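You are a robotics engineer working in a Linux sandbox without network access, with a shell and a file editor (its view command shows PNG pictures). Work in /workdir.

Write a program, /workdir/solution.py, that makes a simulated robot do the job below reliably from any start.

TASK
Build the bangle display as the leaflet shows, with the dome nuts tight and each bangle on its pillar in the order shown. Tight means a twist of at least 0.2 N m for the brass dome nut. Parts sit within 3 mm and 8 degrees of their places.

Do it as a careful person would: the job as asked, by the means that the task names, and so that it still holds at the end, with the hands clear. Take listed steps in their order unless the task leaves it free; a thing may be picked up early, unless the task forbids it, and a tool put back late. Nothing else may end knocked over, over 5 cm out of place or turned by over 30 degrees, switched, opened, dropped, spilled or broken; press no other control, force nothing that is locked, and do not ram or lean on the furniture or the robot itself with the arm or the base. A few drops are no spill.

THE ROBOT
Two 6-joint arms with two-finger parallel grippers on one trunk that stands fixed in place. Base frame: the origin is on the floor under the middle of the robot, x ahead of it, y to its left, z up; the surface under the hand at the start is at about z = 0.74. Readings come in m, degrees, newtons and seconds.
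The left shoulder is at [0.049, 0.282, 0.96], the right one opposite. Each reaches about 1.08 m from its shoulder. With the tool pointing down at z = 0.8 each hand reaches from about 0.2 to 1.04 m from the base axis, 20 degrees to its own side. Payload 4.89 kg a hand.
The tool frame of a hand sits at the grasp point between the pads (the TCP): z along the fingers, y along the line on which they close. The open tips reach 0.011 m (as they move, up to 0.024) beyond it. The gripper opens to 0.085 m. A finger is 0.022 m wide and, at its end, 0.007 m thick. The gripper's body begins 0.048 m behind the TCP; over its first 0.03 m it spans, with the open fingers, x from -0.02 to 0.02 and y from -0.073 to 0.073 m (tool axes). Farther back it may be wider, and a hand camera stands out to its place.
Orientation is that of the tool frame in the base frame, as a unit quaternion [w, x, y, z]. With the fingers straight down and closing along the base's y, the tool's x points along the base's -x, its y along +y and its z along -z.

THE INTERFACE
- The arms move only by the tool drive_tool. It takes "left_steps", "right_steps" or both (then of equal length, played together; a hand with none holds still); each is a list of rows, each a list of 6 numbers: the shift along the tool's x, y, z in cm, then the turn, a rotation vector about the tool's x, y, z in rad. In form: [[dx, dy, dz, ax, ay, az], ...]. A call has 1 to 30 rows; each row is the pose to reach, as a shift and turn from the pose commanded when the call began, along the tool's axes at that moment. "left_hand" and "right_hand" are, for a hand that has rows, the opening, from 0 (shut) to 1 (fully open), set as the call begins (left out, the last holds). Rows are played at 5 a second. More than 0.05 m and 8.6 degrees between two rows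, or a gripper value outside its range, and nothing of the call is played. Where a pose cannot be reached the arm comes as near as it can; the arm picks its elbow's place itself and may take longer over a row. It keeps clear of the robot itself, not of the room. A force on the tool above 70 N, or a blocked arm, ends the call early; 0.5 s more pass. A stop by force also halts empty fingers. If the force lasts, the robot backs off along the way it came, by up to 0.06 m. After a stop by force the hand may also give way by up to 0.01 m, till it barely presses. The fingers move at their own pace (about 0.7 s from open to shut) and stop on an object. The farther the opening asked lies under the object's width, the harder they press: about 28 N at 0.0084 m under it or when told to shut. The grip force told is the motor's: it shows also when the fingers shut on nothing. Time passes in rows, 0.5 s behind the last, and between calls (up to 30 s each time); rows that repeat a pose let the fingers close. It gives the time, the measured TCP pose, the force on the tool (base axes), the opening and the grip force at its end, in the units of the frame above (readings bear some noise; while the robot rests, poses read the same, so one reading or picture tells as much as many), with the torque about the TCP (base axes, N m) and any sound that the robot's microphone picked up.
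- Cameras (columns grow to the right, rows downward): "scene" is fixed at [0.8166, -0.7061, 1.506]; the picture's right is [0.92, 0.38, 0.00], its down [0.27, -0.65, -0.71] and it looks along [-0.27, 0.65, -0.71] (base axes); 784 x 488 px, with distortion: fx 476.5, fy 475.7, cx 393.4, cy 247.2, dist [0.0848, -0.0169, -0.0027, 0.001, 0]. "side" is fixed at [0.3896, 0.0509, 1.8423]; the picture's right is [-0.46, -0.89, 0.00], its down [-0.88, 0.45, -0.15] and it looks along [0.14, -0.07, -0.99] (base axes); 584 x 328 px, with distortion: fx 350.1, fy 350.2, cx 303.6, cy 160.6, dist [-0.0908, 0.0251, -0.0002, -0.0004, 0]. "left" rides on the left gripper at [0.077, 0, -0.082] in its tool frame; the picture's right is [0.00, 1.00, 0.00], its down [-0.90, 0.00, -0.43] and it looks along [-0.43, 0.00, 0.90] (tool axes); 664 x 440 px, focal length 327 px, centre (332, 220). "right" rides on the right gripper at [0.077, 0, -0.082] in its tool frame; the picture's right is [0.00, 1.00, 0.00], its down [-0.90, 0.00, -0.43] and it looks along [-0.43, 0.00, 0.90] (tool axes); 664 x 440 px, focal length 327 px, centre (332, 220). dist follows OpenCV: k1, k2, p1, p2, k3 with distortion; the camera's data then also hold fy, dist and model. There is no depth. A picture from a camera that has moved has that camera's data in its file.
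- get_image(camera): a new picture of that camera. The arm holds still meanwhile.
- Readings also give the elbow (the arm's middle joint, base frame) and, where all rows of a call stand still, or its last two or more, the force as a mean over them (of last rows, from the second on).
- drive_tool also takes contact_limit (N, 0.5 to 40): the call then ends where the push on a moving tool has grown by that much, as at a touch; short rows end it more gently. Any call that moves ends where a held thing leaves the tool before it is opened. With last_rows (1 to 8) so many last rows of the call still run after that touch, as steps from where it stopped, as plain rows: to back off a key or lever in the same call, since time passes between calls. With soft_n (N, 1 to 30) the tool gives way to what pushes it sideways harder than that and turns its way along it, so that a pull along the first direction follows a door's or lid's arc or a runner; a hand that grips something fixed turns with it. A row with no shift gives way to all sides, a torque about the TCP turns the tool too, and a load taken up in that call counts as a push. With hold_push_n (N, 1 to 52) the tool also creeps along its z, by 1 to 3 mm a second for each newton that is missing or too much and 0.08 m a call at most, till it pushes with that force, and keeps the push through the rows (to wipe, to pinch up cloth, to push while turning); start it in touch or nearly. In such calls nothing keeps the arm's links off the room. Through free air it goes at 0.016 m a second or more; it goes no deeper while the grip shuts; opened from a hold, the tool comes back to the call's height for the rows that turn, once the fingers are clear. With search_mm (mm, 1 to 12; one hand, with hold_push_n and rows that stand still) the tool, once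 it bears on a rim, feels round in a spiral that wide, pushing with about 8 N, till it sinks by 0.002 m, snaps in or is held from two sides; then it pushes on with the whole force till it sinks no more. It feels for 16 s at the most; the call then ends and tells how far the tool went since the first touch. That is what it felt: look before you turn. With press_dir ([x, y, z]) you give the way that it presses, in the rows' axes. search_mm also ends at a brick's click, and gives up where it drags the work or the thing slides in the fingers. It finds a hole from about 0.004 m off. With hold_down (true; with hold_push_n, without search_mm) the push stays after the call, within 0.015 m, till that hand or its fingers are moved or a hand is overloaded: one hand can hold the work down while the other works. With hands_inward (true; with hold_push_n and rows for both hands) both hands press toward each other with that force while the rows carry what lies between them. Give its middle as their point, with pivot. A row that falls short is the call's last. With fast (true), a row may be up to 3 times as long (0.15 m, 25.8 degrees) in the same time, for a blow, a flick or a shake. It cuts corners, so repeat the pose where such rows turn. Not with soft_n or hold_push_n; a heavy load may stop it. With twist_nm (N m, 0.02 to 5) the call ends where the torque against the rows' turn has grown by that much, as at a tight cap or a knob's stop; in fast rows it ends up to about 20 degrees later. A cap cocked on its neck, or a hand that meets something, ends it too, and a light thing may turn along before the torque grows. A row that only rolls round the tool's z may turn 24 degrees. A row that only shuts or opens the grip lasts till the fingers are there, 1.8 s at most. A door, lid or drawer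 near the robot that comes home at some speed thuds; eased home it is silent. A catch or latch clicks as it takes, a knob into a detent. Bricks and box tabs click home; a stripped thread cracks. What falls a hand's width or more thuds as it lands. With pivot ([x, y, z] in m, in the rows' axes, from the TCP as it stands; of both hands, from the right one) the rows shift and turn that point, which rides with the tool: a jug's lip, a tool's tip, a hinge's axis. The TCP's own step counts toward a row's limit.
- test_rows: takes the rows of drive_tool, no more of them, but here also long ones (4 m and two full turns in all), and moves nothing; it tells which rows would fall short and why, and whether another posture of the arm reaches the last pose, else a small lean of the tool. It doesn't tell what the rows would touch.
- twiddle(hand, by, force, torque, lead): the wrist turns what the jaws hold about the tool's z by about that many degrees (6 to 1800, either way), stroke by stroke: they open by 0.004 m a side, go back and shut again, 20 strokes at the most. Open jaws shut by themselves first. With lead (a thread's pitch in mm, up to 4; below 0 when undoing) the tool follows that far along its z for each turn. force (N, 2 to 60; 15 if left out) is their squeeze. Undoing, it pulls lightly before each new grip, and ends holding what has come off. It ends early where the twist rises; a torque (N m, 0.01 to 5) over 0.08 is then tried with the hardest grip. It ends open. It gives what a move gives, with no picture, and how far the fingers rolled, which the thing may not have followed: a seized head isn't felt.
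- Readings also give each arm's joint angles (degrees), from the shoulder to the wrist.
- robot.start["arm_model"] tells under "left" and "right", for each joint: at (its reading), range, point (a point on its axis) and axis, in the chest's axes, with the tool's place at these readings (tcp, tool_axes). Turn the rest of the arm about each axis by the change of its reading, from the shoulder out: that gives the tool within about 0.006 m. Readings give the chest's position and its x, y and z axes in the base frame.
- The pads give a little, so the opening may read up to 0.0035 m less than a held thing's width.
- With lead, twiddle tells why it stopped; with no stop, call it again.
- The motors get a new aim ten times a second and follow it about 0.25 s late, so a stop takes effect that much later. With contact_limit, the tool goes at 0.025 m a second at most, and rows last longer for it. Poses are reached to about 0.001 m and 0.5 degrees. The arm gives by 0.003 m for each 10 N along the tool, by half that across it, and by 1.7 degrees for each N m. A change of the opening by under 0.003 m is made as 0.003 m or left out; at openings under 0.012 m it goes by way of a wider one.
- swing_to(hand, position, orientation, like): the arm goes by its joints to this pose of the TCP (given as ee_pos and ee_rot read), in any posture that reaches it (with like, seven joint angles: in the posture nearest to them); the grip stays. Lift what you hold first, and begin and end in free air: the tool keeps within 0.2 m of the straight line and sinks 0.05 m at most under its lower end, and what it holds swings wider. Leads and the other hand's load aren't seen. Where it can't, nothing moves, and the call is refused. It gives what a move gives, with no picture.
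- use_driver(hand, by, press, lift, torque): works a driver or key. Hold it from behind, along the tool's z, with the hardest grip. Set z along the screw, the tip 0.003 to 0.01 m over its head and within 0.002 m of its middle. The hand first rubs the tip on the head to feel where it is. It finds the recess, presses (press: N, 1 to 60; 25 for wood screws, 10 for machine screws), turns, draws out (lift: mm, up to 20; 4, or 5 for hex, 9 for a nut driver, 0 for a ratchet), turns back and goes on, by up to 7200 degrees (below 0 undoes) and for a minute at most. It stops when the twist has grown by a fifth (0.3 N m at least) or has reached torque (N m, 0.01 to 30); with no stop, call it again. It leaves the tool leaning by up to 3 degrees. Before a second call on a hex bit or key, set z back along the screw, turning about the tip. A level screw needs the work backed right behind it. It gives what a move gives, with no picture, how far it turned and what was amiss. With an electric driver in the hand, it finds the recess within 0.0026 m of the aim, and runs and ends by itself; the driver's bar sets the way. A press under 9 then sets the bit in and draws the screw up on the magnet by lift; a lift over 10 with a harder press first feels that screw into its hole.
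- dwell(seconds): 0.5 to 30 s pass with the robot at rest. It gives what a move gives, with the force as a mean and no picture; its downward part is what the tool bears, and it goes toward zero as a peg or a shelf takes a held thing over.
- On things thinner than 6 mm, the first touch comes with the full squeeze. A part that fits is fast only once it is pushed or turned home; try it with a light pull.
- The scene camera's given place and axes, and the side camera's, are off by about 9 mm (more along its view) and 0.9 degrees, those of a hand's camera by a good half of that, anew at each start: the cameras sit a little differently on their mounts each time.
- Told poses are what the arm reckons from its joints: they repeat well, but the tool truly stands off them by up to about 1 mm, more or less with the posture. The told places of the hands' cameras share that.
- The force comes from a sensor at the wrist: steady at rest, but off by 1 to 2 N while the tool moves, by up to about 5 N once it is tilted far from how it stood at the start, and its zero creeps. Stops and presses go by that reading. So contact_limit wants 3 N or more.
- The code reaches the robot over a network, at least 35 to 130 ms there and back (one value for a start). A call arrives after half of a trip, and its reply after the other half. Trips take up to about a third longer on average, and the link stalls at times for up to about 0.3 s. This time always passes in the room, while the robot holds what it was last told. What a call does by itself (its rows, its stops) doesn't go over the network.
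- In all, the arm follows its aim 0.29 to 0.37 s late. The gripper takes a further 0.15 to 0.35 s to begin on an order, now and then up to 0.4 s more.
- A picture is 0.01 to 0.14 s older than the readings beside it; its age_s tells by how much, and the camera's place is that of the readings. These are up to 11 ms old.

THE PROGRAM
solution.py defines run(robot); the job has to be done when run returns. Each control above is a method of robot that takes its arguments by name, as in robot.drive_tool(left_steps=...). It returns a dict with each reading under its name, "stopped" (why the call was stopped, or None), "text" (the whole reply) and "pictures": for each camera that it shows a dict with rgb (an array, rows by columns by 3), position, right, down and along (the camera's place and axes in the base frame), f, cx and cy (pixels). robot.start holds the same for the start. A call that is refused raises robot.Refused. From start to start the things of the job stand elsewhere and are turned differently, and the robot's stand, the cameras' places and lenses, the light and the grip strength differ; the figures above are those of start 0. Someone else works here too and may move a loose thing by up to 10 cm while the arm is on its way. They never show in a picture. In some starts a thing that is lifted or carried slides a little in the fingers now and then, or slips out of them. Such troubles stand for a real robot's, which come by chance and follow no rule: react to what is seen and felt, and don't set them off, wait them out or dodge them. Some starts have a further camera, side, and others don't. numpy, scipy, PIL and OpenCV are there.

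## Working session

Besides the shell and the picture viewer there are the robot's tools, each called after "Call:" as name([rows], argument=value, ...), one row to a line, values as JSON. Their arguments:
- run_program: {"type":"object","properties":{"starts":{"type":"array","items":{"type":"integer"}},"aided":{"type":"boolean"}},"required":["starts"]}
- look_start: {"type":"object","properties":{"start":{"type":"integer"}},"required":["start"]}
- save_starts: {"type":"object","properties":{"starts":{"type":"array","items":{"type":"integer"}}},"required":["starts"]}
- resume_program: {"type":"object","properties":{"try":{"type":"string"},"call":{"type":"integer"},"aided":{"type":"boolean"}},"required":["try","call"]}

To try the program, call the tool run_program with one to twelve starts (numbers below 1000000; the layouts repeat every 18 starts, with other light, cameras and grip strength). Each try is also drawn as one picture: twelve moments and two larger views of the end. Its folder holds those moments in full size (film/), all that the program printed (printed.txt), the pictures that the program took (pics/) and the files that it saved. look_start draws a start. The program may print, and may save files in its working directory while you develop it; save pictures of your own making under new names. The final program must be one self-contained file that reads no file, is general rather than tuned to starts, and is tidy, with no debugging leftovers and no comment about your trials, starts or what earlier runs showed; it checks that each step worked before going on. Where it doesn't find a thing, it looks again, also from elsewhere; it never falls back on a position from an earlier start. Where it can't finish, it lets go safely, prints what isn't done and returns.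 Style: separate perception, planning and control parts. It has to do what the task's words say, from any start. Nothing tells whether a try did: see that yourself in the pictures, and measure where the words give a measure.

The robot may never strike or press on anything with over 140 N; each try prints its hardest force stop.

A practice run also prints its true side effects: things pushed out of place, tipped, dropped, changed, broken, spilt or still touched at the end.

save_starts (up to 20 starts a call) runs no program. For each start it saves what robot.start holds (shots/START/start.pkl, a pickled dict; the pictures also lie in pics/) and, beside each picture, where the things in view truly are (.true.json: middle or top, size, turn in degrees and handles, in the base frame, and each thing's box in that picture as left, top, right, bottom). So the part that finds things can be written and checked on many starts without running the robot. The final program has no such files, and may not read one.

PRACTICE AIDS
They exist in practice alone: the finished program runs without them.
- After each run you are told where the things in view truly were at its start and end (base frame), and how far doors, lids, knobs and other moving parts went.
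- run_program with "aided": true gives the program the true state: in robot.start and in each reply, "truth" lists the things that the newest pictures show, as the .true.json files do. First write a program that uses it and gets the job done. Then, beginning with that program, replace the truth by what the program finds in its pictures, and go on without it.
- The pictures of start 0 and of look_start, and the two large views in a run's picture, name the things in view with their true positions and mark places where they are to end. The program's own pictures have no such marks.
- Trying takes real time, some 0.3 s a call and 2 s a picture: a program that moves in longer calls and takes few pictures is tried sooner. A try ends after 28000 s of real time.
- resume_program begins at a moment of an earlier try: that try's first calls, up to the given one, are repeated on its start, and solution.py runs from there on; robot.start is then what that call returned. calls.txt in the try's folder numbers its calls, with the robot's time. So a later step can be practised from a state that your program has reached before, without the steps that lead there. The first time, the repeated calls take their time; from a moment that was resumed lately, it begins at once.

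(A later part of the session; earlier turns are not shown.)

```bash
cd /workdir && tail -22 runs/032_start0/trace.txt; grep -n -E "SAB|!!|plan|found|measure" runs/032_start3/trace.txt | sed -n 1,90p
```

```text
 124  259.5   creep False [-0.6 -0.1  0.6] z 779.7 F [0.5 0.7 0.1]
 125  259.5   fit pillar sup 0.67/250 d [-0.5 -0.4 -0. ] [ 591.8 -232.4  740.     0. ]
 126  261.2   fingers 41.0 49.9 F [0.1 0.1 0.8]
 128  265.5   inhand sup 0.89/187 [-1.8 -0.7  1.1  0.3] z 861.5
 128  265.5   fit base sup 0.90/326 d [0.4 0.1 0. ] [620.1  19.2 740.  -93.3]
 129  267.4   creep False [-0.7  0.2  0.1] z 883.3 F [ 0.1  0.1 -0.2]
 130  267.4   inhand sup 0.86/187 [-0.1 -0.   0.   0.1] z 842.4
 130  267.4   fit base sup 0.89/317 d [-0.2  0.2 -0. ] [619.9  19.3 740.  -93.3]
 134  272.8   centre [ 0.27  0.13 -0.13]
 135  279.5   creep True [-0.4 -0.4  3.7] z 801.7 F [0.3 0.  1. ]
 136  279.5   inhand sup 0.82/188 [ 0.  -0.1 -0.1  0.1] z 761.1
 137  281.0   fingers 66.0 66.0 F [ 0.2 -0.1  0.3]
 139  282.7   fit pillar sup 0.81/133 d [-0.7 -0.7 -0. ] [597.5 -80.3 762.  -93.3]
 139  282.7   SEAT pillar True
 139  282.7 SAB dome nut [('lay', 100)]
 142  293.8   measure dome nut 1 sup 0.98/46 [468.6  46.6 740.    0. ] axis [0. 0. 1.]
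 144  301.6   creep False [-0.1  0.  -0. ] z 771.2 F [-0.4 -0.2  0. ]
 145  301.6   fit dome nut sup 0.95/59 d [ 0.  0. -0.] [468.6  46.6 740.    0. ]
 146  303.1   fingers 13.0 28.1 F [-0.3 -0.1  0. ]
 147  304.8   fingers 31.0 31.2 F [-0.2 -0.2 -0.2]
 147  304.8 !! free None
 148  306.1   fingers 36.2 36.0 F [-0.3 -0.4  0.2]
13:  48   96.9 SAB pillar []
15:  48   96.9 plan right [ 540.9 -199.8  779.1  -30.     0.     0. ] [695.1  19.8 801.1 -30.    0.    0. ] 7.2 clutter 
16:  50  111.7   measure pillar 1 sup 0.81/140 [ 541.4 -199.9  740.     0. ] axis [0. 0. 1.]
18:  50  111.7   measure pillar 1 sup 0.79/140 [ 541.4 -199.9  740.     0. ] axis [0. 0. 1.]
19:  50  111.7 plan right [ 541.4 -199.9  779.1  -22.5    0.     0. ] [695.1  19.8 801.1 -22.5   0.    0. ] 6.2 clutter 119
36:  73  151.5 SAB pillar [('drop', 0.09, (0, 25))]
38:  73  151.5 plan right [ 827.2 -310.5  779.1   -7.5    0.     0. ] [695.  -80.  801.1  -7.5   0.    0. ] 7.2 clutter 
39:  75  156.4   measure pillar 1 sup 0.85/139 [ 826.9 -310.5  740.     0. ] axis [0. 0. 1.]
41:  75  156.4   measure pillar 1 sup 0.86/139 [ 826.9 -310.5  740.     0. ] axis [0. 0. 1.]
42:  75  156.4 plan right [ 826.9 -310.5  779.1   -7.5    0.     0. ] [695.  -80.  801.1  -7.5   0.    0. ] 6.0 clutter 0
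46:  82  171.3 !! None ['heard=thud']
48:  82  171.3 SAB dropped [ 0.83 -0.3   0.83]
49:  82  171.3 !! free dropped on purpose
52:  84  174.2 !! search pillar [ 826.7 -295.1  834.7    0.1]
55:  96  202.6   measure pillar 3 sup 0.78/316 [ 800.  -204.2  765.    89.8] axis [0. 1. 0.]
56:  96  202.6 found [ 800.  -204.2  765.    89.8]
57:  96  202.6 plan right [ 800.2 -176.2  778.5   -0.2    0.     0. ] [ 821.  -294.4  778.5   -0.2    0.     0. ] 51.1 clutter 
58:  98  207.2   measure pillar 1 sup 0.84/141 [ 799.9 -204.1  765.    89.6] axis [0.01 1.   0.  ]
59:  98  207.2 plan right [ 800.  -176.1  778.5   -0.4    0.     0. ] [ 820.9 -294.3  778.5   -0.4    0.     0. ] 50.9 clutter 0
65: 107  229.3 !! free the pillar had toppled
68: 109  232.0 !! search pillar [ 820.8 -322.3  764.9   89.7]
70: 121  261.0   measure pillar 3 sup 0.76/350 [ 823.9 -326.2  765.    89.4] axis [0.01 1.   0.  ]
71: 121  261.0 found [ 823.9 -326.2  765.    89.4]
72: 121  261.0 plan right [ 824.2 -294.   780.5  -90.6   -0.1  -15. ] [ 764.  -416.   773.   -90.6    0.6   60. ] 12.4 clutter 
73: 123  264.5   measure pillar 1 sup 0.79/156 [ 823.8 -326.6  765.    89.5] axis [0.01 1.   0.  ]
74: 123  264.5 plan right [ 824.1 -294.5  780.5  -90.5   -0.1  -15. ] [ 764.  -416.5  773.   -90.5    0.6   60. ] 12.3 clutter 12
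80: 131  287.2 !! free the pillar had toppled
83: 133  289.9 !! search pillar [ 764.  -410.1  745.6   89.8]
85: 146  322.1   measure pillar 3 sup 0.72/339 [ 763.4 -411.3  740.    -0. ] axis [0. 0. 1.]
86: 146  322.1 found [ 763.4 -411.3  740.    -0. ]
87: 146  322.1 plan right [ 763.4 -411.3  779.1  -75.     0.     0. ] [695.  -80.  801.1 -67.5   0.    0. ] 6.1 clutter 
88: 148  325.2   measure pillar 1 sup 0.81/140 [ 763.4 -411.9  740.     0. ] axis [0. 0. 1.]
90: 148  325.2   measure pillar 1 sup 0.82/140 [ 763.4 -411.9  740.     0. ] axis [0. 0. 1.]
91: 148  325.2 plan right [ 763.4 -411.9  779.1  -75.     0.     0. ] [695.  -80.  801.1 -67.5   0.    0. ] 6.1 clutter 0
106: 168  360.4 SAB pillar []
108: 168  360.4 plan right [ 695.6 -324.5  779.1  -30.     0.     0. ] [ 695.1 -180.6  801.1  -30.1    0.     0. ] 7.2 clutter 
109: 170  364.9   measure pillar 1 sup 0.88/140 [ 695.5 -324.6  740.    -0. ] axis [0. 0. 1.]
111: 170  364.9   measure pillar 1 sup 0.86/140 [ 695.5 -324.6  740.     0. ] axis [0. 0. 1.]
112: 170  364.9 plan right [ 695.5 -324.6  779.1  -30.     0.     0. ] [ 695.1 -180.6  801.1  -30.1    0.     0. ] 6.0 clutter 0
127: 184  391.5 SAB dome nut [('lay', 100)]
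128: 186  395.8   measure dome nut 1 sup 0.96/50 [596.8 -66.  740.    0. ] axis [0. 0. 1.]
135: 195  417.4 plan right [893.  -80.3 766.9 -60.    0.    0. ] [695.2  19.7 857.9 -60.    0.    0. ] 7.4 clutter 
136: 197  422.8   measure dome nut 1 sup 0.94/51 [892.7 -80.9 740.    0. ] axis [0. 0. 1.]
137: 197  422.8 plan right [892.7 -80.9 766.9 -60.    0.    0. ] [695.2  19.7 857.9 -60.    0.    0. ] 5.9 clutter 33
152: 214  448.2 SAB dome nut [('drop', 0.06, (15, 10))]
154: 214  448.2 !! search dome nut [ 557.  -135.5  739.7    0.1]
156: 226  477.6   measure dome nut 3 sup 0.85/120 [ 556.3 -136.6  740.    -0. ] axis [0. 0. 1.]
157: 226  477.6 found [ 556.3 -136.6  740.    -0. ]
158: 226  477.6 plan right [ 556.3 -136.6  766.9  -75.     0.     0. ] [695.  -80.4 857.9 -67.5   0.    0. ] 5.0 clutter 
159: 228  480.4   measure dome nut 1 sup 0.94/51 [ 556.7 -137.   740.     0. ] axis [0. 0. 1.]
160: 228  480.4 plan right [ 556.7 -137.   766.9  -30.     0.     0. ] [695.  -80.4 857.9 -30.    0.    0. ] 5.1 clutter 111
161: 230  485.3   measure dome nut 1 sup 0.98/51 [ 556.5 -136.6  740.     0. ] axis [0. 0. 1.]
162: 230  485.3 plan right [ 556.5 -136.6  766.9  -30.     0.     0. ] [695.  -80.4 857.9 -30.    0.    0. ] 4.8 clutter 89
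167: 238  499.3 SAB dropped [ 0.56 -0.13  0.8 ]
168: 238  499.3 !! free dropped on purpose
171: 240  502.2 !! search dome nut [ 564.3 -131.9  801.9   -1.3]
173: 252  531.6   measure dome nut 3 sup 0.61/121 [ 561.9 -230.5  753.8 -105.3] axis [-0.26 -0.96  0.  ]
174: 252  531.6 found [ 561.9 -230.5  753.8 -105.3]
175: 252  531.6 plan right [ 561.2 -233.   771.6   74.7   -5.3  -19.3] [ 575.1 -154.2  771.6   74.7   -5.3  -19.3] 60.7 clutter 
176: 255  540.0   measure dome nut 1 sup 0.75/48 [ 557.1 -233.   753.8  -94.2] axis [-0.07 -1.    0.  ]
177: 255  540.0 plan right [ 556.9 -235.5  771.6   85.8   -1.5  -19.9] [ 570.8 -156.7  771.6   85.8   -1.5  -19.9] 62.3 clutter 97
183: 263  560.2 !! free the dome nut had toppled
186: 265  563.0 !! search dome nut [ 571.1 -154.4  753.7  129.9]
188: 277  589.9   measure dome nut 3 sup 0.80/121 [ 557.9 -168.5  753.8   85.2] axis [0.08 1.   0.  ]
189: 277  589.9 found [ 557.9 -168.5  753.8   85.2]
190: 277  589.9 plan right [ 559.4 -150.1  770.2  -94.8   -2.5  -29.9] [ 557.5 -172.8  767.2  -94.8    3.8   44.8] 6.7 clutter 
191: 279  593.8   measure dome nut 1 sup 0.95/62 [ 557.9 -168.7  753.8   86.1] axis [0.07 1.   0.  ]
192: 279  593.8 plan right [ 559.1 -150.3  770.2  -93.9   -2.   -29.9] [ 564.3 -171.7  767.2  -63.9  -19.8   40.4] 9.7 clutter 105
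198: 287  617.1 !! free the dome nut had toppled
201: 289  620.1 !! search dome nut [ 560.1 -162.2  743.2  116.2]
203: 302  650.8   measure dome nut 3 sup 0.85/120 [ 559.4 -163.7  740.    -0. ] axis [0. 0. 1.]
204: 302  650.8 found [ 559.4 -163.7  740.    -0. ]
205: 302  650.8 plan right [ 559.4 -163.7  766.9  -75.     0.     0. ] [695.  -80.4 857.9 -67.5   0.    0. ] 5.0 clutter 
206: 304  653.5   measure dome nut 1 sup 0.90/51 [ 559.2 -164.4  740.     0. ] axis [0. 0. 1.]
207: 304  653.5 plan right [ 559.2 -164.4  766.9  -45.     0.     0. ] [695.  -80.4 857.9 -45.    0.    0. ] 5.0 clutter 90
208: 306  656.5   measure dome nut 1 sup 0.96/51 [ 559.9 -164.2  740.     0. ] axis [0. 0. 1.]
209: 306  656.5 plan right [ 559.9 -164.2  766.9  -45.     0.     0. ] [695.  -80.4 857.9 -45.    0.    0. ] 4.8 clutter 73
224: 320  678.7 SAB dome nut [('over', (0.035, 0.02, -0.03))]
226: 320  678.7 plan right [ 761.9 -312.7  766.9  -30.     0.     0. ] [ 694.8 -180.1  857.9  -30.1    0.     0. ] 5.9 clutter 
227: 322  683.0   measure dome nut 1 sup 0.92/51 [ 761.7 -312.8  740.    -0. ] axis [0. 0. 1.]
228: 322  683.0 plan right [ 761.7 -312.8  766.9  -30.     0.     0. ] [ 694.8 -180.1  857.9  -30.1    0.     0. ] 4.8 clutter 0
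231: 325  690.0 !! free the dome nut is not between the fingers
234: 327  693.2 plan right [ 761.7 -312.8  766.9   -0.     0.     0. ] [ 694.8 -180.1  857.9   -0.1    0.     0. ] 5.0 clutter 
235: 329  696.0   measure dome nut 1 sup 0.31/51 [ 763.1 -312.9  740.    -0. ] axis [0. 0. 1.]
237: 329  696.0 !! free the dome nut is not where it was
240: 331  699.1 !! search dome nut [ 761.7 -312.8  740.    -0. ]
242: 343  728.3   measure dome nut 3 sup 0.91/120 [ 713.7 -342.9  740.     0. ] axis [0. 0. 1.]
243: 343  728.3 found [ 713.7 -342.9  740.     0. ]
244: 343  728.3 plan right [ 713.7 -342.9  766.9  -75.     0.     0. ] [ 694.8 -180.1  857.9  -75.1    0.     0. ] 4.9 clutter 
245: 345  731.1   measure dome nut 1 sup 0.92/51 [ 713.8 -343.2  740.     0. ] axis [0. 0. 1.]
```

View /workdir/runs/032_start3/film.png

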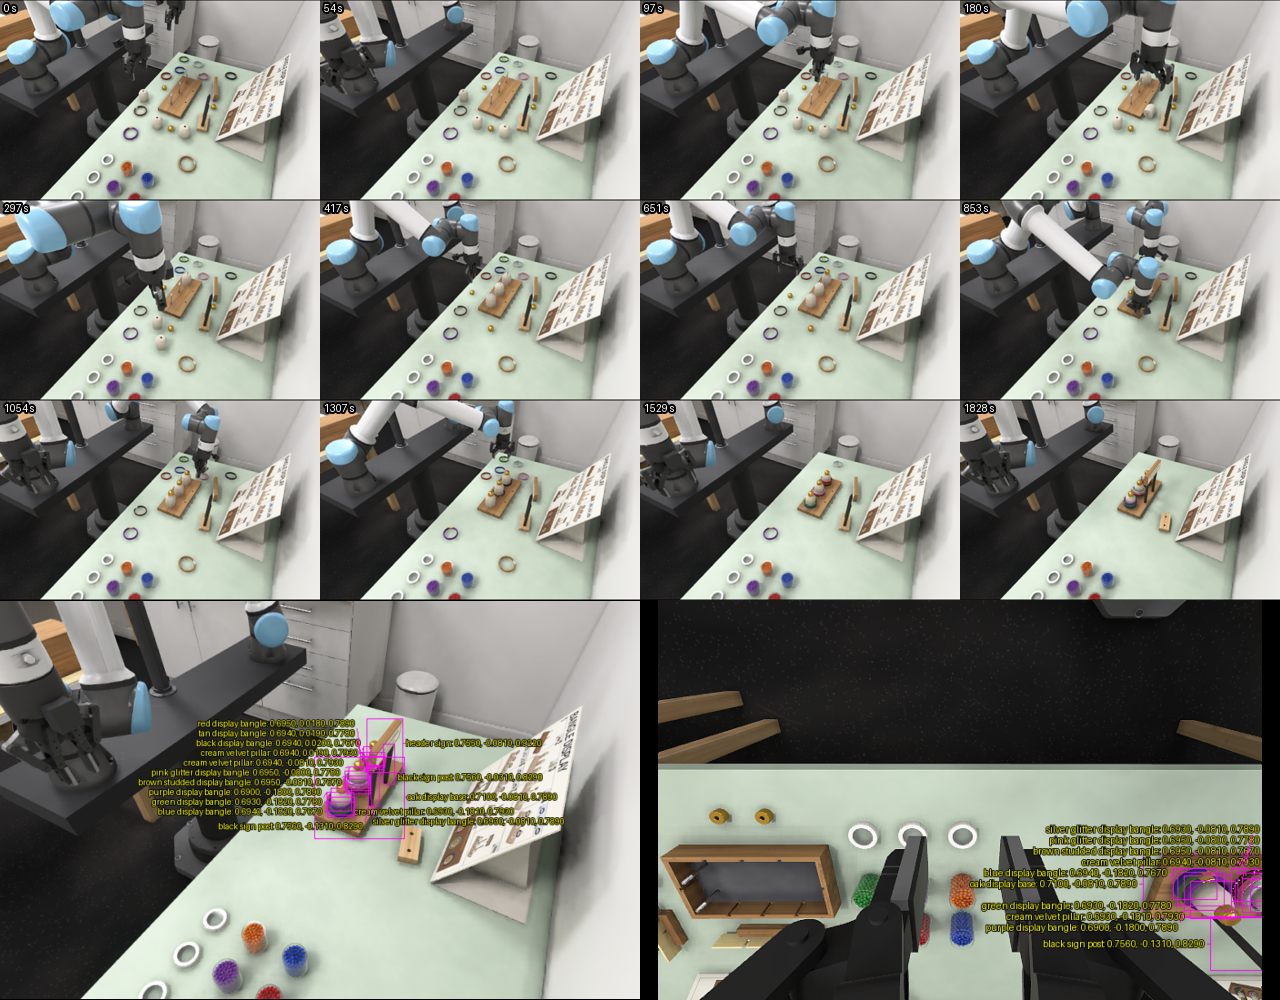

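```bash
cd /workdir && cp -r src dev/src_033 && cat src/?_*.py > solution.py && python3 -c "import solution" && grep -n -E "open\(|pickle|truth|sys\.|os\." solution.py; wc -l solution.py; md5sum solution.py
```

```text
1699 solution.py
cf249b529432d5a2ca78cd9ba6c24024  solution.py
```

Call:
run_program(starts=[100,101,102,103,104,105,106,107,108,109,110,111])

```text
start 100: the program ran to its end; ended at 1252 s after 586 calls; force stops 0; side effects: none; picture: runs/033_start100/film.png
truly, at the start (base frame, m): oak display base middle [0.764, 0.038, 0.789], turned -91.0 degrees; cream velvet pillar middle [0.581, -0.188, 0.771], turned 115.0 degrees; cream velvet pillar middle [0.641, -0.063, 0.771], turned 114.0 degrees; cream velvet pillar middle [0.587, -0.297, 0.771], turned 127.0 degrees; black display bangle middle [1.02, 0.319, 0.745], turned 72.0 degrees; tan display bangle middle [0.952, -0.246, 0.745], turned -92.0 degrees; red display bangle middle [0.639, 0.292, 0.745], turned -168.0 degrees; brown studded display bangle middle [0.781, -0.182, 0.745], turned 99.0 degrees; pink glitter display bangle middle [0.9, 0.268, 0.745], turned -150.0 degrees; silver glitter display bangle middle [0.74, 0.254, 0.745], turned 6.0 degrees; blue display bangle middle [0.63, 0.125, 0.745], turned 93.0 degrees; green display bangle middle [0.747, 0.36, 0.745], turned -107.0 degrees; purple display bangle middle [0.729, -0.312, 0.745], turned 80.0 degrees; black sign post middle [0.884, -0.081, 0.827], turned -100.0 degrees; black sign post middle [0.875, -0.134, 0.827], turned -100.0 degrees; header sign middle [0.893, 0.062, 0.765], turned -81.0 degrees
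truly, at the end (base frame, m): oak display base middle [0.763, 0.038, 0.789], turned -91.0 degrees; cream velvet pillar middle [0.747, 0.039, 0.793], turned 115.0 degrees; cream velvet pillar middle [0.749, 0.139, 0.793], turned 113.0 degrees; cream velvet pillar middle [0.745, -0.061, 0.793], turned 127.0 degrees; black display bangle middle [0.749, 0.138, 0.767], turned 155.0 degrees; tan display bangle middle [0.748, 0.139, 0.778], turned 177.0 degrees; red display bangle middle [0.749, 0.138, 0.789], turned -156.0 degrees; brown studded display bangle middle [0.748, 0.039, 0.767], turned 155.0 degrees; pink glitter display bangle middle [0.748, 0.038, 0.778], turned -180.0 degrees; silver glitter display bangle middle [0.748, 0.039, 0.789], turned -155.0 degrees; blue display bangle middle [0.747, -0.061, 0.767], turned 152.0 degrees; green display bangle middle [0.746, -0.062, 0.778], turned 178.0 degrees; purple display bangle middle [0.746, -0.059, 0.789], turned -156.0 degrees; black sign post middle [0.81, 0.088, 0.829], turned -130.0 degrees; black sign post middle [0.809, -0.012, 0.829], turned -100.0 degrees; header sign middle [0.81, 0.037, 0.922], turned -91.0 degrees

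start 101: the program ran to its end; ended at 1213 s after 548 calls; force stops 0; side effects: none; picture: runs/033_start101/film.png
truly, at the start (base frame, m): oak display base middle [0.576, 0.064, 0.789], turned -89.0 degrees; cream velvet pillar middle [0.418, -0.126, 0.771], turned 82.0 degrees; cream velvet pillar middle [0.574, -0.194, 0.771], turned 36.0 degrees; cream velvet pillar middle [0.694, -0.172, 0.771], turned -15.0 degrees; black display bangle middle [0.744, 0.42, 0.745], turned -17.0 degrees; tan display bangle middle [0.793, -0.164, 0.745], turned 14.0 degrees; red display bangle middle [0.448, 0.329, 0.745], turned 76.0 degrees; brown studded display bangle middle [0.44, -0.297, 0.745], turned 98.0 degrees; pink glitter display bangle middle [0.71, 0.304, 0.745], turned -75.0 degrees; silver glitter display bangle middle [0.614, 0.458, 0.745], turned -5.0 degrees; blue display bangle middle [0.6, 0.332, 0.745], turned -149.0 degrees; green display bangle middle [0.513, 0.442, 0.745], turned 137.0 degrees; purple display bangle middle [0.577, -0.31, 0.745], turned -142.0 degrees; black sign post middle [0.687, 0.014, 0.827], turned -72.0 degrees; black sign post middle [0.704, -0.037, 0.827], turned -72.0 degrees; header sign middle [0.709, 0.154, 0.765], turned -71.0 degrees
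truly, at the end (base frame, m): oak display base middle [0.573, 0.064, 0.789], turned -88.0 degrees; cream velvet pillar middle [0.554, 0.163, 0.793], turned 83.0 degrees; cream velvet pillar middle [0.56, -0.035, 0.793], turned 38.0 degrees; cream velvet pillar middle [0.557, 0.064, 0.793], turned -14.0 degrees; black display bangle middle [0.554, 0.163, 0.767], turned 158.0 degrees; tan display bangle middle [0.555, 0.165, 0.778], turned -178.0 degrees; red display bangle middle [0.555, 0.163, 0.789], turned -154.0 degrees; brown studded display bangle middle [0.559, 0.065, 0.767], turned 154.0 degrees; pink glitter display bangle middle [0.558, 0.062, 0.778], turned -177.0 degrees; silver glitter display bangle middle [0.557, 0.063, 0.789], turned -154.0 degrees; blue display bangle middle [0.56, -0.037, 0.767], turned 157.0 degrees; green display bangle middle [0.559, -0.037, 0.778], turned 180.0 degrees; purple display bangle middle [0.561, -0.036, 0.789], turned -154.0 degrees; black sign post middle [0.618, 0.115, 0.829], turned -71.0 degrees; black sign post middle [0.621, 0.016, 0.83], turned -71.0 degrees; header sign middle [0.62, 0.065, 0.922], turned -88.0 degrees
Trying again: the silver bangle is not seen on its seat.

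start 102: the program ran to its end; ended at 1241 s after 548 calls; force stops 0; side effects: none; picture: runs/033_start102/film.png
truly, at the start (base frame, m): oak display base middle [0.73, -0.025, 0.789], turned -90.0 degrees; cream velvet pillar middle [0.53, -0.229, 0.771], turned 35.0 degrees; cream velvet pillar middle [0.571, -0.42, 0.771], turned 108.0 degrees; cream velvet pillar middle [0.977, -0.338, 0.771], turned -173.0 degrees; black display bangle middle [0.962, 0.282, 0.745], turned -5.0 degrees; tan display bangle middle [0.682, -0.352, 0.745], turned 77.0 degrees; red display bangle middle [0.595, 0.07, 0.745], turned 124.0 degrees; brown studded display bangle middle [0.864, -0.359, 0.745], turned 179.0 degrees; pink glitter display bangle middle [0.852, 0.243, 0.745], turned 91.0 degrees; silver glitter display bangle middle [0.585, 0.232, 0.745], turned -3.0 degrees; blue display bangle middle [0.728, 0.204, 0.745], turned -108.0 degrees; green display bangle middle [0.581, 0.329, 0.745], turned -12.0 degrees; purple display bangle middle [0.804, -0.256, 0.745], turned 156.0 degrees; black sign post middle [0.842, -0.118, 0.827], turned -90.0 degrees; black sign post middle [0.842, -0.172, 0.827], turned -90.0 degrees; header sign middle [0.894, 0.075, 0.765], turned -107.0 degrees
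truly, at the end (base frame, m): oak display base middle [0.727, -0.025, 0.789], turned -90.0 degrees; cream velvet pillar middle [0.711, 0.075, 0.793], turned 35.0 degrees; cream velvet pillar middle [0.71, -0.125, 0.793], turned 107.0 degrees; cream velvet pillar middle [0.711, -0.026, 0.793], turned -173.0 degrees; black display bangle middle [0.712, 0.076, 0.767], turned 154.0 degrees; tan display bangle middle [0.711, 0.074, 0.778], turned -178.0 degrees; red display bangle middle [0.712, 0.076, 0.789], turned -154.0 degrees; brown studded display bangle middle [0.712, -0.026, 0.767], turned 156.0 degrees; pink glitter display bangle middle [0.712, -0.023, 0.778], turned 177.0 degrees; silver glitter display bangle middle [0.712, -0.025, 0.789], turned -156.0 degrees; blue display bangle middle [0.711, -0.124, 0.767], turned 156.0 degrees; green display bangle middle [0.71, -0.125, 0.778], turned 179.0 degrees; purple display bangle middle [0.71, -0.126, 0.789], turned -154.0 degrees; black sign post middle [0.773, 0.024, 0.829], turned -90.0 degrees; black sign post middle [0.773, -0.076, 0.829], turned -91.0 degrees; header sign middle [0.774, -0.025, 0.922], turned -90.0 degrees
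Trying again: the silver bangle is not seen on its seat.

start 103: the program ran to its end; ended at 1225 s after 582 calls; force stops 0; side effects: none; picture: runs/033_start103/film.png
truly, at the start (base frame, m): oak display base middle [0.586, 0.033, 0.789], turned -88.0 degrees; cream velvet pillar middle [0.726, -0.392, 0.771], turned -171.0 degrees; cream velvet pillar middle [0.447, -0.059, 0.771], turned -6.0 degrees; cream velvet pillar middle [0.714, 0.105, 0.771], turned 75.0 degrees; black display bangle middle [0.824, 0.368, 0.745], turned 178.0 degrees; tan display bangle middle [0.886, -0.254, 0.745], turned 34.0 degrees; red display bangle middle [0.443, 0.164, 0.745], turned 133.0 degrees; brown studded display bangle middle [0.522, -0.232, 0.745], turned 67.0 degrees; pink glitter display bangle middle [0.712, 0.267, 0.745], turned -44.0 degrees; silver glitter display bangle middle [0.588, 0.362, 0.745], turned -9.0 degrees; blue display bangle middle [0.602, 0.26, 0.745], turned -118.0 degrees; green display bangle middle [0.472, 0.3, 0.745], turned 98.0 degrees; purple display bangle middle [0.679, -0.243, 0.745], turned -13.0 degrees; black sign post middle [0.739, -0.08, 0.827], turned -88.0 degrees; black sign post middle [0.741, -0.134, 0.827], turned -88.0 degrees; header sign middle [0.806, 0.189, 0.765], turned -93.0 degrees
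truly, at the end (base frame, m): oak display base middle [0.585, 0.035, 0.789], turned -88.0 degrees; cream velvet pillar middle [0.571, -0.066, 0.793], turned -170.0 degrees; cream velvet pillar middle [0.568, 0.034, 0.793], turned -5.0 degrees; cream velvet pillar middle [0.565, 0.134, 0.793], turned 77.0 degrees; black display bangle middle [0.566, 0.134, 0.767], turned 158.0 degrees; tan display bangle middle [0.564, 0.134, 0.778], turned -179.0 degrees; red display bangle middle [0.564, 0.135, 0.789], turned -158.0 degrees; brown studded display bangle middle [0.567, 0.035, 0.767], turned 160.0 degrees; pink glitter display bangle middle [0.568, 0.035, 0.778], turned -179.0 degrees; silver glitter display bangle middle [0.569, 0.034, 0.789], turned -153.0 degrees; blue display bangle middle [0.572, -0.065, 0.767], turned 156.0 degrees; green display bangle middle [0.572, -0.065, 0.778], turned -176.0 degrees; purple display bangle middle [0.571, -0.066, 0.789], turned -156.0 degrees; black sign post middle [0.628, 0.086, 0.829], turned -70.0 degrees; black sign post middle [0.632, -0.014, 0.829], turned -85.0 degrees; header sign middle [0.631, 0.036, 0.922], turned -88.0 degrees
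Trying again: the pillar slipped out of the fingers.

start 104: the program ran to its end; ended at 1393 s after 602 calls; force stops 0; side effects: none; picture: runs/033_start104/film.png
truly, at the start (base frame, m): oak display base middle [0.66, 0.021, 0.789], turned -90.0 degrees; cream velvet pillar middle [0.516, -0.201, 0.771], turned 95.0 degrees; cream velvet pillar middle [0.537, 0.155, 0.771], turned -51.0 degrees; cream velvet pillar middle [0.87, -0.376, 0.771], turned -160.0 degrees; black display bangle middle [0.817, 0.347, 0.745], turned 130.0 degrees; tan display bangle middle [0.709, -0.239, 0.745], turned 127.0 degrees; red display bangle middle [0.676, 0.359, 0.745], turned -13.0 degrees; brown studded display bangle middle [0.537, -0.34, 0.745], turned 47.0 degrees; pink glitter display bangle middle [0.867, 0.234, 0.745], turned -16.0 degrees; silver glitter display bangle middle [0.577, 0.379, 0.745], turned 94.0 degrees; blue display bangle middle [0.683, 0.263, 0.745], turned 6.0 degrees; green display bangle middle [0.542, 0.267, 0.745], turned 163.0 degrees; purple display bangle middle [0.661, -0.348, 0.745], turned 121.0 degrees; black sign post middle [0.797, -0.094, 0.827], turned -78.0 degrees; black sign post middle [0.808, -0.147, 0.827], turned -78.0 degrees; header sign middle [0.809, 0.087, 0.765], turned -79.0 degrees
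truly, at the end (base frame, m): oak display base middle [0.657, 0.02, 0.789], turned -90.0 degrees; cream velvet pillar middle [0.64, 0.02, 0.793], turned 95.0 degrees; cream velvet pillar middle [0.641, 0.121, 0.793], turned -50.0 degrees; cream velvet pillar middle [0.64, -0.08, 0.793], turned -165.0 degrees; black display bangle middle [0.643, 0.119, 0.767], turned 154.0 degrees; tan display bangle middle [0.642, 0.121, 0.778], turned 179.0 degrees; red display bangle middle [0.642, 0.12, 0.789], turned -156.0 degrees; brown studded display bangle middle [0.64, 0.02, 0.767], turned 156.0 degrees; pink glitter display bangle middle [0.64, 0.021, 0.778], turned 179.0 degrees; silver glitter display bangle middle [0.642, 0.021, 0.789], turned -157.0 degrees; blue display bangle middle [0.64, -0.08, 0.767], turned 157.0 degrees; green display bangle middle [0.639, -0.079, 0.778], turned 180.0 degrees; purple display bangle middle [0.64, -0.081, 0.789], turned -154.0 degrees; black sign post middle [0.774, -0.09, 0.827], turned -83.0 degrees; black sign post middle [0.794, -0.14, 0.827], turned -68.0 degrees; header sign middle [0.809, 0.087, 0.765], turned -79.0 degrees
Trying again: the pillar is not between the fingers.
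Trying again: the pillar is not where it was.
Trying again: the post slipped out of the fingers.
Stopped: the post is not to be found. Not done: set the left post, set the right post, set the header sign.

start 105: the program ran to its end; ended at 1202 s after 569 calls; force stops 0; side effects: none; picture: runs/033_start105/film.png
truly, at the start (base frame, m): oak display base middle [0.626, -0.017, 0.789], turned -88.0 degrees; cream velvet pillar middle [0.533, -0.253, 0.771], turned 75.0 degrees; cream velvet pillar middle [0.667, -0.269, 0.771], turned -106.0 degrees; cream velvet pillar middle [0.514, -0.075, 0.771], turned 79.0 degrees; black display bangle middle [0.749, 0.344, 0.745], turned 2.0 degrees; tan display bangle middle [0.795, -0.285, 0.745], turned 69.0 degrees; red display bangle middle [0.485, 0.114, 0.745], turned -81.0 degrees; brown studded display bangle middle [0.462, -0.35, 0.745], turned -73.0 degrees; pink glitter display bangle middle [0.755, 0.155, 0.745], turned -88.0 degrees; silver glitter display bangle middle [0.632, 0.319, 0.745], turned 106.0 degrees; blue display bangle middle [0.658, 0.219, 0.745], turned -94.0 degrees; green display bangle middle [0.496, 0.309, 0.745], turned 26.0 degrees; purple display bangle middle [0.596, -0.393, 0.745], turned 113.0 degrees; black sign post middle [0.763, -0.131, 0.827], turned -68.0 degrees; black sign post middle [0.783, -0.181, 0.827], turned -68.0 degrees; header sign middle [0.777, 0.008, 0.765], turned -94.0 degrees
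truly, at the end (base frame, m): oak display base middle [0.625, -0.017, 0.789], turned -88.0 degrees; cream velvet pillar middle [0.609, -0.017, 0.793], turned 77.0 degrees; cream velvet pillar middle [0.612, -0.117, 0.793], turned -104.0 degrees; cream velvet pillar middle [0.604, 0.082, 0.793], turned 80.0 degrees; black display bangle middle [0.606, 0.082, 0.767], turned 154.0 degrees; tan display bangle middle [0.606, 0.082, 0.778], turned -175.0 degrees; red display bangle middle [0.605, 0.082, 0.789], turned -153.0 degrees; brown studded display bangle middle [0.608, -0.019, 0.767], turned 154.0 degrees; pink glitter display bangle middle [0.608, -0.018, 0.778], turned 179.0 degrees; silver glitter display bangle middle [0.608, -0.018, 0.789], turned -154.0 degrees; blue display bangle middle [0.61, -0.118, 0.767], turned 154.0 degrees; green display bangle middle [0.612, -0.118, 0.778], turned -176.0 degrees; purple display bangle middle [0.613, -0.116, 0.789], turned -153.0 degrees; black sign post middle [0.669, 0.034, 0.829], turned -67.0 degrees; black sign post middle [0.672, -0.066, 0.829], turned -74.0 degrees; header sign middle [0.672, -0.015, 0.922], turned -88.0 degrees

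start 106: the program ran to its end; ended at 1182 s after 522 calls; force stops 0; side effects: none; picture: runs/033_start106/film.png
truly, at the start (base frame, m): oak display base middle [0.696, -0.127, 0.789], turned -93.0 degrees; cream velvet pillar middle [0.555, -0.193, 0.771], turned -25.0 degrees; cream velvet pillar middle [0.771, -0.331, 0.771], turned -3.0 degrees; cream velvet pillar middle [0.565, -0.316, 0.771], turned 53.0 degrees; black display bangle middle [0.992, 0.18, 0.745], turned 136.0 degrees; tan display bangle middle [0.878, -0.379, 0.745], turned 1.0 degrees; red display bangle middle [0.552, 0.169, 0.745], turned 30.0 degrees; brown studded display bangle middle [0.561, -0.456, 0.745], turned -123.0 degrees; pink glitter display bangle middle [0.811, 0.162, 0.745], turned -20.0 degrees; silver glitter display bangle middle [0.795, 0.269, 0.745], turned -71.0 degrees; blue display bangle middle [0.697, 0.121, 0.745], turned -5.0 degrees; green display bangle middle [0.664, 0.311, 0.745], turned -35.0 degrees; purple display bangle middle [0.776, -0.429, 0.745], turned 149.0 degrees; black sign post middle [0.87, -0.163, 0.827], turned -104.0 degrees; black sign post middle [0.857, -0.215, 0.827], turned -104.0 degrees; header sign middle [0.862, -0.042, 0.765], turned 63.0 degrees
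truly, at the end (base frame, m): oak display base middle [0.696, -0.127, 0.789], turned -93.0 degrees; cream velvet pillar middle [0.685, -0.026, 0.793], turned -27.0 degrees; cream velvet pillar middle [0.675, -0.226, 0.793], turned -7.0 degrees; cream velvet pillar middle [0.68, -0.126, 0.793], turned 51.0 degrees; black display bangle middle [0.685, -0.027, 0.767], turned 150.0 degrees; tan display bangle middle [0.685, -0.028, 0.778], turned 178.0 degrees; red display bangle middle [0.684, -0.026, 0.789], turned -158.0 degrees; brown studded display bangle middle [0.68, -0.127, 0.767], turned 154.0 degrees; pink glitter display bangle middle [0.681, -0.127, 0.778], turned 176.0 degrees; silver glitter display bangle middle [0.681, -0.127, 0.789], turned -158.0 degrees; blue display bangle middle [0.676, -0.226, 0.767], turned 155.0 degrees; green display bangle middle [0.676, -0.228, 0.778], turned 179.0 degrees; purple display bangle middle [0.677, -0.226, 0.789], turned -157.0 degrees; black sign post middle [0.745, -0.079, 0.829], turned -107.0 degrees; black sign post middle [0.74, -0.179, 0.829], turned -107.0 degrees; header sign middle [0.743, -0.129, 0.922], turned 87.0 degrees

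start 107: the program ran to its end; ended at 1300 s after 594 calls; force stops 0; side effects: none; picture: runs/033_start107/film.png
truly, at the start (base frame, m): oak display base middle [0.65, 0.041, 0.789], turned -87.0 degrees; cream velvet pillar middle [0.503, -0.034, 0.771], turned -60.0 degrees; cream velvet pillar middle [0.66, -0.19, 0.771], turned 51.0 degrees; cream velvet pillar middle [0.934, -0.302, 0.771], turned -81.0 degrees; black display bangle middle [0.834, 0.324, 0.745], turned -88.0 degrees; tan display bangle middle [0.836, -0.223, 0.745], turned 43.0 degrees; red display bangle middle [0.703, 0.431, 0.745], turned 154.0 degrees; brown studded display bangle middle [0.592, -0.294, 0.745], turned 16.0 degrees; pink glitter display bangle middle [0.828, 0.171, 0.745], turned 26.0 degrees; silver glitter display bangle middle [0.812, 0.478, 0.745], turned 168.0 degrees; blue display bangle middle [0.472, 0.244, 0.745], turned 20.0 degrees; green display bangle middle [0.589, 0.435, 0.745], turned 96.0 degrees; purple display bangle middle [0.708, -0.322, 0.745], turned 135.0 degrees; black sign post middle [0.826, -0.033, 0.827], turned -62.0 degrees; black sign post middle [0.851, -0.081, 0.827], turned -62.0 degrees; header sign middle [0.756, 0.107, 0.765], turned 90.0 degrees
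truly, at the end (base frame, m): oak display base middle [0.649, 0.041, 0.789], turned -87.0 degrees; cream velvet pillar middle [0.627, 0.14, 0.793], turned -58.0 degrees; cream velvet pillar middle [0.633, 0.039, 0.793], turned 87.0 degrees; cream velvet pillar middle [0.637, -0.06, 0.793], turned -78.0 degrees; black display bangle middle [0.627, 0.14, 0.767], turned 156.0 degrees; tan display bangle middle [0.627, 0.14, 0.778], turned -174.0 degrees; red display bangle middle [0.628, 0.14, 0.789], turned -152.0 degrees; brown studded display bangle middle [0.633, 0.039, 0.767], turned 158.0 degrees; pink glitter display bangle middle [0.632, 0.041, 0.778], turned -179.0 degrees; silver glitter display bangle middle [0.633, 0.04, 0.789], turned -153.0 degrees; blue display bangle middle [0.637, -0.06, 0.767], turned 158.0 degrees; green display bangle middle [0.637, -0.061, 0.778], turned -178.0 degrees; purple display bangle middle [0.639, -0.06, 0.789], turned -151.0 degrees; black sign post middle [0.692, 0.093, 0.829], turned -66.0 degrees; black sign post middle [0.698, -0.007, 0.829], turned -66.0 degrees; header sign middle [0.695, 0.043, 0.922], turned 93.0 degrees
Trying again: the pillar slipped out of the fingers.
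Trying again: the pillar had toppled.

start 108: the program ran to its end; ended at 1248 s after 574 calls; force stops 0; side effects: none; picture: runs/033_start108/film.png
truly, at the start (base frame, m): oak display base middle [0.62, 0.019, 0.789], turned -93.0 degrees; cream velvet pillar middle [0.485, -0.192, 0.771], turned -142.0 degrees; cream velvet pillar middle [0.592, -0.232, 0.771], turned -173.0 degrees; cream velvet pillar middle [0.826, -0.171, 0.771], turned -76.0 degrees; black display bangle middle [0.718, 0.373, 0.745], turned -136.0 degrees; tan display bangle middle [0.71, -0.265, 0.745], turned -170.0 degrees; red display bangle middle [0.426, 0.157, 0.745], turned -115.0 degrees; brown studded display bangle middle [0.529, -0.335, 0.745], turned -123.0 degrees; pink glitter display bangle middle [0.755, 0.26, 0.745], turned -108.0 degrees; silver glitter display bangle middle [0.578, 0.382, 0.745], turned 6.0 degrees; blue display bangle middle [0.576, 0.261, 0.745], turned -149.0 degrees; green display bangle middle [0.444, 0.397, 0.745], turned 158.0 degrees; purple display bangle middle [0.636, -0.37, 0.745], turned -75.0 degrees; black sign post middle [0.752, -0.109, 0.827], turned -108.0 degrees; black sign post middle [0.735, -0.16, 0.827], turned -108.0 degrees; header sign middle [0.777, 0.073, 0.765], turned 131.0 degrees
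truly, at the end (base frame, m): oak display base middle [0.618, 0.019, 0.789], turned -93.0 degrees; cream velvet pillar middle [0.602, 0.019, 0.793], turned -146.0 degrees; cream velvet pillar middle [0.596, -0.081, 0.793], turned -176.0 degrees; cream velvet pillar middle [0.607, 0.119, 0.793], turned -80.0 degrees; black display bangle middle [0.609, 0.119, 0.767], turned 150.0 degrees; tan display bangle middle [0.609, 0.12, 0.778], turned 180.0 degrees; red display bangle middle [0.606, 0.118, 0.789], turned -159.0 degrees; brown studded display bangle middle [0.603, 0.019, 0.767], turned 151.0 degrees; pink glitter display bangle middle [0.602, 0.019, 0.778], turned 177.0 degrees; silver glitter display bangle middle [0.601, 0.019, 0.789], turned -148.0 degrees; blue display bangle middle [0.596, -0.081, 0.767], turned 153.0 degrees; green display bangle middle [0.597, -0.082, 0.778], turned 178.0 degrees; purple display bangle middle [0.596, -0.081, 0.789], turned -158.0 degrees; black sign post middle [0.667, 0.066, 0.829], turned -72.0 degrees; black sign post middle [0.661, -0.034, 0.829], turned -104.0 degrees; header sign middle [0.664, 0.016, 0.922], turned 87.0 degrees
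Trying again: the dome nut is not between the fingers.
Trying again: the dome nut is not where it was.

start 109: the program ran to its end; ended at 1239 s after 598 calls; force stops 0; side effects: none; picture: runs/033_start109/film.png
truly, at the start (base frame, m): oak display base middle [0.612, 0.02, 0.789], turned -90.0 degrees; cream velvet pillar middle [0.57, -0.393, 0.771], turned 171.0 degrees; cream velvet pillar middle [0.759, -0.204, 0.771], turned -94.0 degrees; cream velvet pillar middle [0.684, -0.208, 0.771], turned 76.0 degrees; black display bangle middle [0.797, 0.295, 0.745], turned 146.0 degrees; tan display bangle middle [0.794, -0.314, 0.745], turned -2.0 degrees; red display bangle middle [0.467, 0.261, 0.745], turned 18.0 degrees; brown studded display bangle middle [0.504, -0.279, 0.745], turned -47.0 degrees; pink glitter display bangle middle [0.668, 0.25, 0.745], turned 91.0 degrees; silver glitter display bangle middle [0.576, 0.368, 0.745], turned -64.0 degrees; blue display bangle middle [0.564, 0.243, 0.745], turned -95.0 degrees; green display bangle middle [0.464, 0.388, 0.745], turned -82.0 degrees; purple display bangle middle [0.463, -0.098, 0.745], turned 14.0 degrees; black sign post middle [0.734, -0.004, 0.827], turned -97.0 degrees; black sign post middle [0.727, -0.058, 0.827], turned -97.0 degrees; header sign middle [0.807, 0.036, 0.765], turned 97.0 degrees
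truly, at the end (base frame, m): oak display base middle [0.61, 0.019, 0.789], turned -90.0 degrees; cream velvet pillar middle [0.593, -0.081, 0.793], turned 171.0 degrees; cream velvet pillar middle [0.594, 0.118, 0.793], turned -95.0 degrees; cream velvet pillar middle [0.594, 0.018, 0.793], turned 75.0 degrees; black display bangle middle [0.593, 0.119, 0.767], turned 156.0 degrees; tan display bangle middle [0.594, 0.119, 0.778], turned -180.0 degrees; red display bangle middle [0.594, 0.12, 0.789], turned -154.0 degrees; brown studded display bangle middle [0.594, 0.018, 0.767], turned 155.0 degrees; pink glitter display bangle middle [0.594, 0.021, 0.778], turned 180.0 degrees; silver glitter display bangle middle [0.594, 0.018, 0.789], turned -155.0 degrees; blue display bangle middle [0.593, -0.082, 0.767], turned 154.0 degrees; green display bangle middle [0.594, -0.081, 0.778], turned 178.0 degrees; purple display bangle middle [0.593, -0.08, 0.789], turned -155.0 degrees; black sign post middle [0.656, 0.069, 0.83], turned -97.0 degrees; black sign post middle [0.656, -0.031, 0.829], turned -97.0 degrees; header sign middle [0.655, 0.019, 0.922], turned 90.0 degrees
Trying again: the dome nut is not between the fingers.
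Trying again: the dome nut is not where it was.

start 110: the program ran to its end; ended at 1214 s after 563 calls; force stops 0; side effects: none; picture: runs/033_start110/film.png
truly, at the start (base frame, m): oak display base middle [0.616, -0.09, 0.789], turned -89.0 degrees; cream velvet pillar middle [0.698, -0.337, 0.771], turned -101.0 degrees; cream velvet pillar middle [0.475, -0.268, 0.771], turned 144.0 degrees; cream velvet pillar middle [0.901, -0.242, 0.771], turned -13.0 degrees; black display bangle middle [0.757, 0.26, 0.745], turned -179.0 degrees; tan display bangle middle [0.8, -0.453, 0.745], turned -28.0 degrees; red display bangle middle [0.5, 0.156, 0.745], turned 165.0 degrees; brown studded display bangle middle [0.575, -0.47, 0.745], turned 57.0 degrees; pink glitter display bangle middle [0.787, 0.158, 0.745], turned -90.0 degrees; silver glitter display bangle middle [0.601, 0.281, 0.745], turned 1.0 degrees; blue display bangle middle [0.618, 0.15, 0.745], turned 29.0 degrees; green display bangle middle [0.474, 0.249, 0.745], turned 89.0 degrees; purple display bangle middle [0.589, -0.325, 0.745], turned -61.0 degrees; black sign post middle [0.75, -0.155, 0.827], turned -86.0 degrees; black sign post middle [0.754, -0.209, 0.827], turned -86.0 degrees; header sign middle [0.767, 0.009, 0.765], turned -118.0 degrees
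truly, at the end (base frame, m): oak display base middle [0.615, -0.091, 0.789], turned -89.0 degrees; cream velvet pillar middle [0.601, -0.192, 0.793], turned -101.0 degrees; cream velvet pillar middle [0.599, -0.091, 0.793], turned 144.0 degrees; cream velvet pillar middle [0.597, 0.009, 0.793], turned -12.0 degrees; black display bangle middle [0.596, 0.008, 0.767], turned 157.0 degrees; tan display bangle middle [0.597, 0.009, 0.778], turned 180.0 degrees; red display bangle middle [0.597, 0.008, 0.789], turned -153.0 degrees; brown studded display bangle middle [0.599, -0.091, 0.767], turned 157.0 degrees; pink glitter display bangle middle [0.598, -0.091, 0.778], turned 177.0 degrees; silver glitter display bangle middle [0.601, -0.093, 0.789], turned -146.0 degrees; blue display bangle middle [0.6, -0.191, 0.767], turned 158.0 degrees; green display bangle middle [0.602, -0.191, 0.778], turned 180.0 degrees; purple display bangle middle [0.601, -0.191, 0.789], turned -156.0 degrees; black sign post middle [0.66, -0.039, 0.829], turned -78.0 degrees; black sign post middle [0.662, -0.14, 0.829], turned -85.0 degrees; header sign middle [0.661, -0.09, 0.922], turned -89.0 degrees

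start 111: the program ran to its end; ended at 1218 s after 603 calls; force stops 0; side effects: none; picture: runs/033_start111/film.png
truly, at the start (base frame, m): oak display base middle [0.712, -0.08, 0.789], turned -90.0 degrees; cream velvet pillar middle [0.542, -0.2, 0.771], turned -87.0 degrees; cream velvet pillar middle [0.696, -0.324, 0.771], turned -103.0 degrees; cream velvet pillar middle [0.828, -0.31, 0.771], turned 92.0 degrees; black display bangle middle [0.903, 0.232, 0.745], turned 21.0 degrees; tan display bangle middle [0.895, -0.436, 0.745], turned 35.0 degrees; red display bangle middle [0.554, 0.042, 0.745], turned 40.0 degrees; brown studded display bangle middle [0.574, -0.283, 0.745], turned 169.0 degrees; pink glitter display bangle middle [0.758, 0.148, 0.745], turned 138.0 degrees; silver glitter display bangle middle [0.681, 0.259, 0.745], turned -69.0 degrees; blue display bangle middle [0.602, 0.14, 0.745], turned -3.0 degrees; green display bangle middle [0.573, 0.27, 0.745], turned 121.0 degrees; purple display bangle middle [0.611, -0.423, 0.745], turned 122.0 degrees; black sign post middle [0.875, -0.18, 0.827], turned -78.0 degrees; black sign post middle [0.887, -0.232, 0.827], turned -78.0 degrees; header sign middle [0.86, 0.044, 0.765], turned 107.0 degrees
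truly, at the end (base frame, m): oak display base middle [0.711, -0.079, 0.789], turned -90.0 degrees; cream velvet pillar middle [0.696, 0.021, 0.793], turned -87.0 degrees; cream velvet pillar middle [0.695, -0.179, 0.793], turned -104.0 degrees; cream velvet pillar middle [0.695, -0.079, 0.793], turned 92.0 degrees; black display bangle middle [0.696, 0.02, 0.767], turned 154.0 degrees; tan display bangle middle [0.696, 0.021, 0.778], turned -178.0 degrees; red display bangle middle [0.696, 0.021, 0.789], turned -154.0 degrees; brown studded display bangle middle [0.696, -0.079, 0.767], turned 158.0 degrees; pink glitter display bangle middle [0.695, -0.08, 0.778], turned -180.0 degrees; silver glitter display bangle middle [0.695, -0.081, 0.789], turned -157.0 degrees; blue display bangle middle [0.695, -0.178, 0.767], turned 157.0 degrees; green display bangle middle [0.695, -0.178, 0.778], turned 178.0 degrees; purple display bangle middle [0.694, -0.178, 0.789], turned -155.0 degrees; black sign post middle [0.757, -0.03, 0.829], turned -78.0 degrees; black sign post middle [0.757, -0.13, 0.829], turned -78.0 degrees; header sign middle [0.758, -0.081, 0.922], turned 90.0 degrees
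Trying again: the red bangle is not seen on its seat.
```

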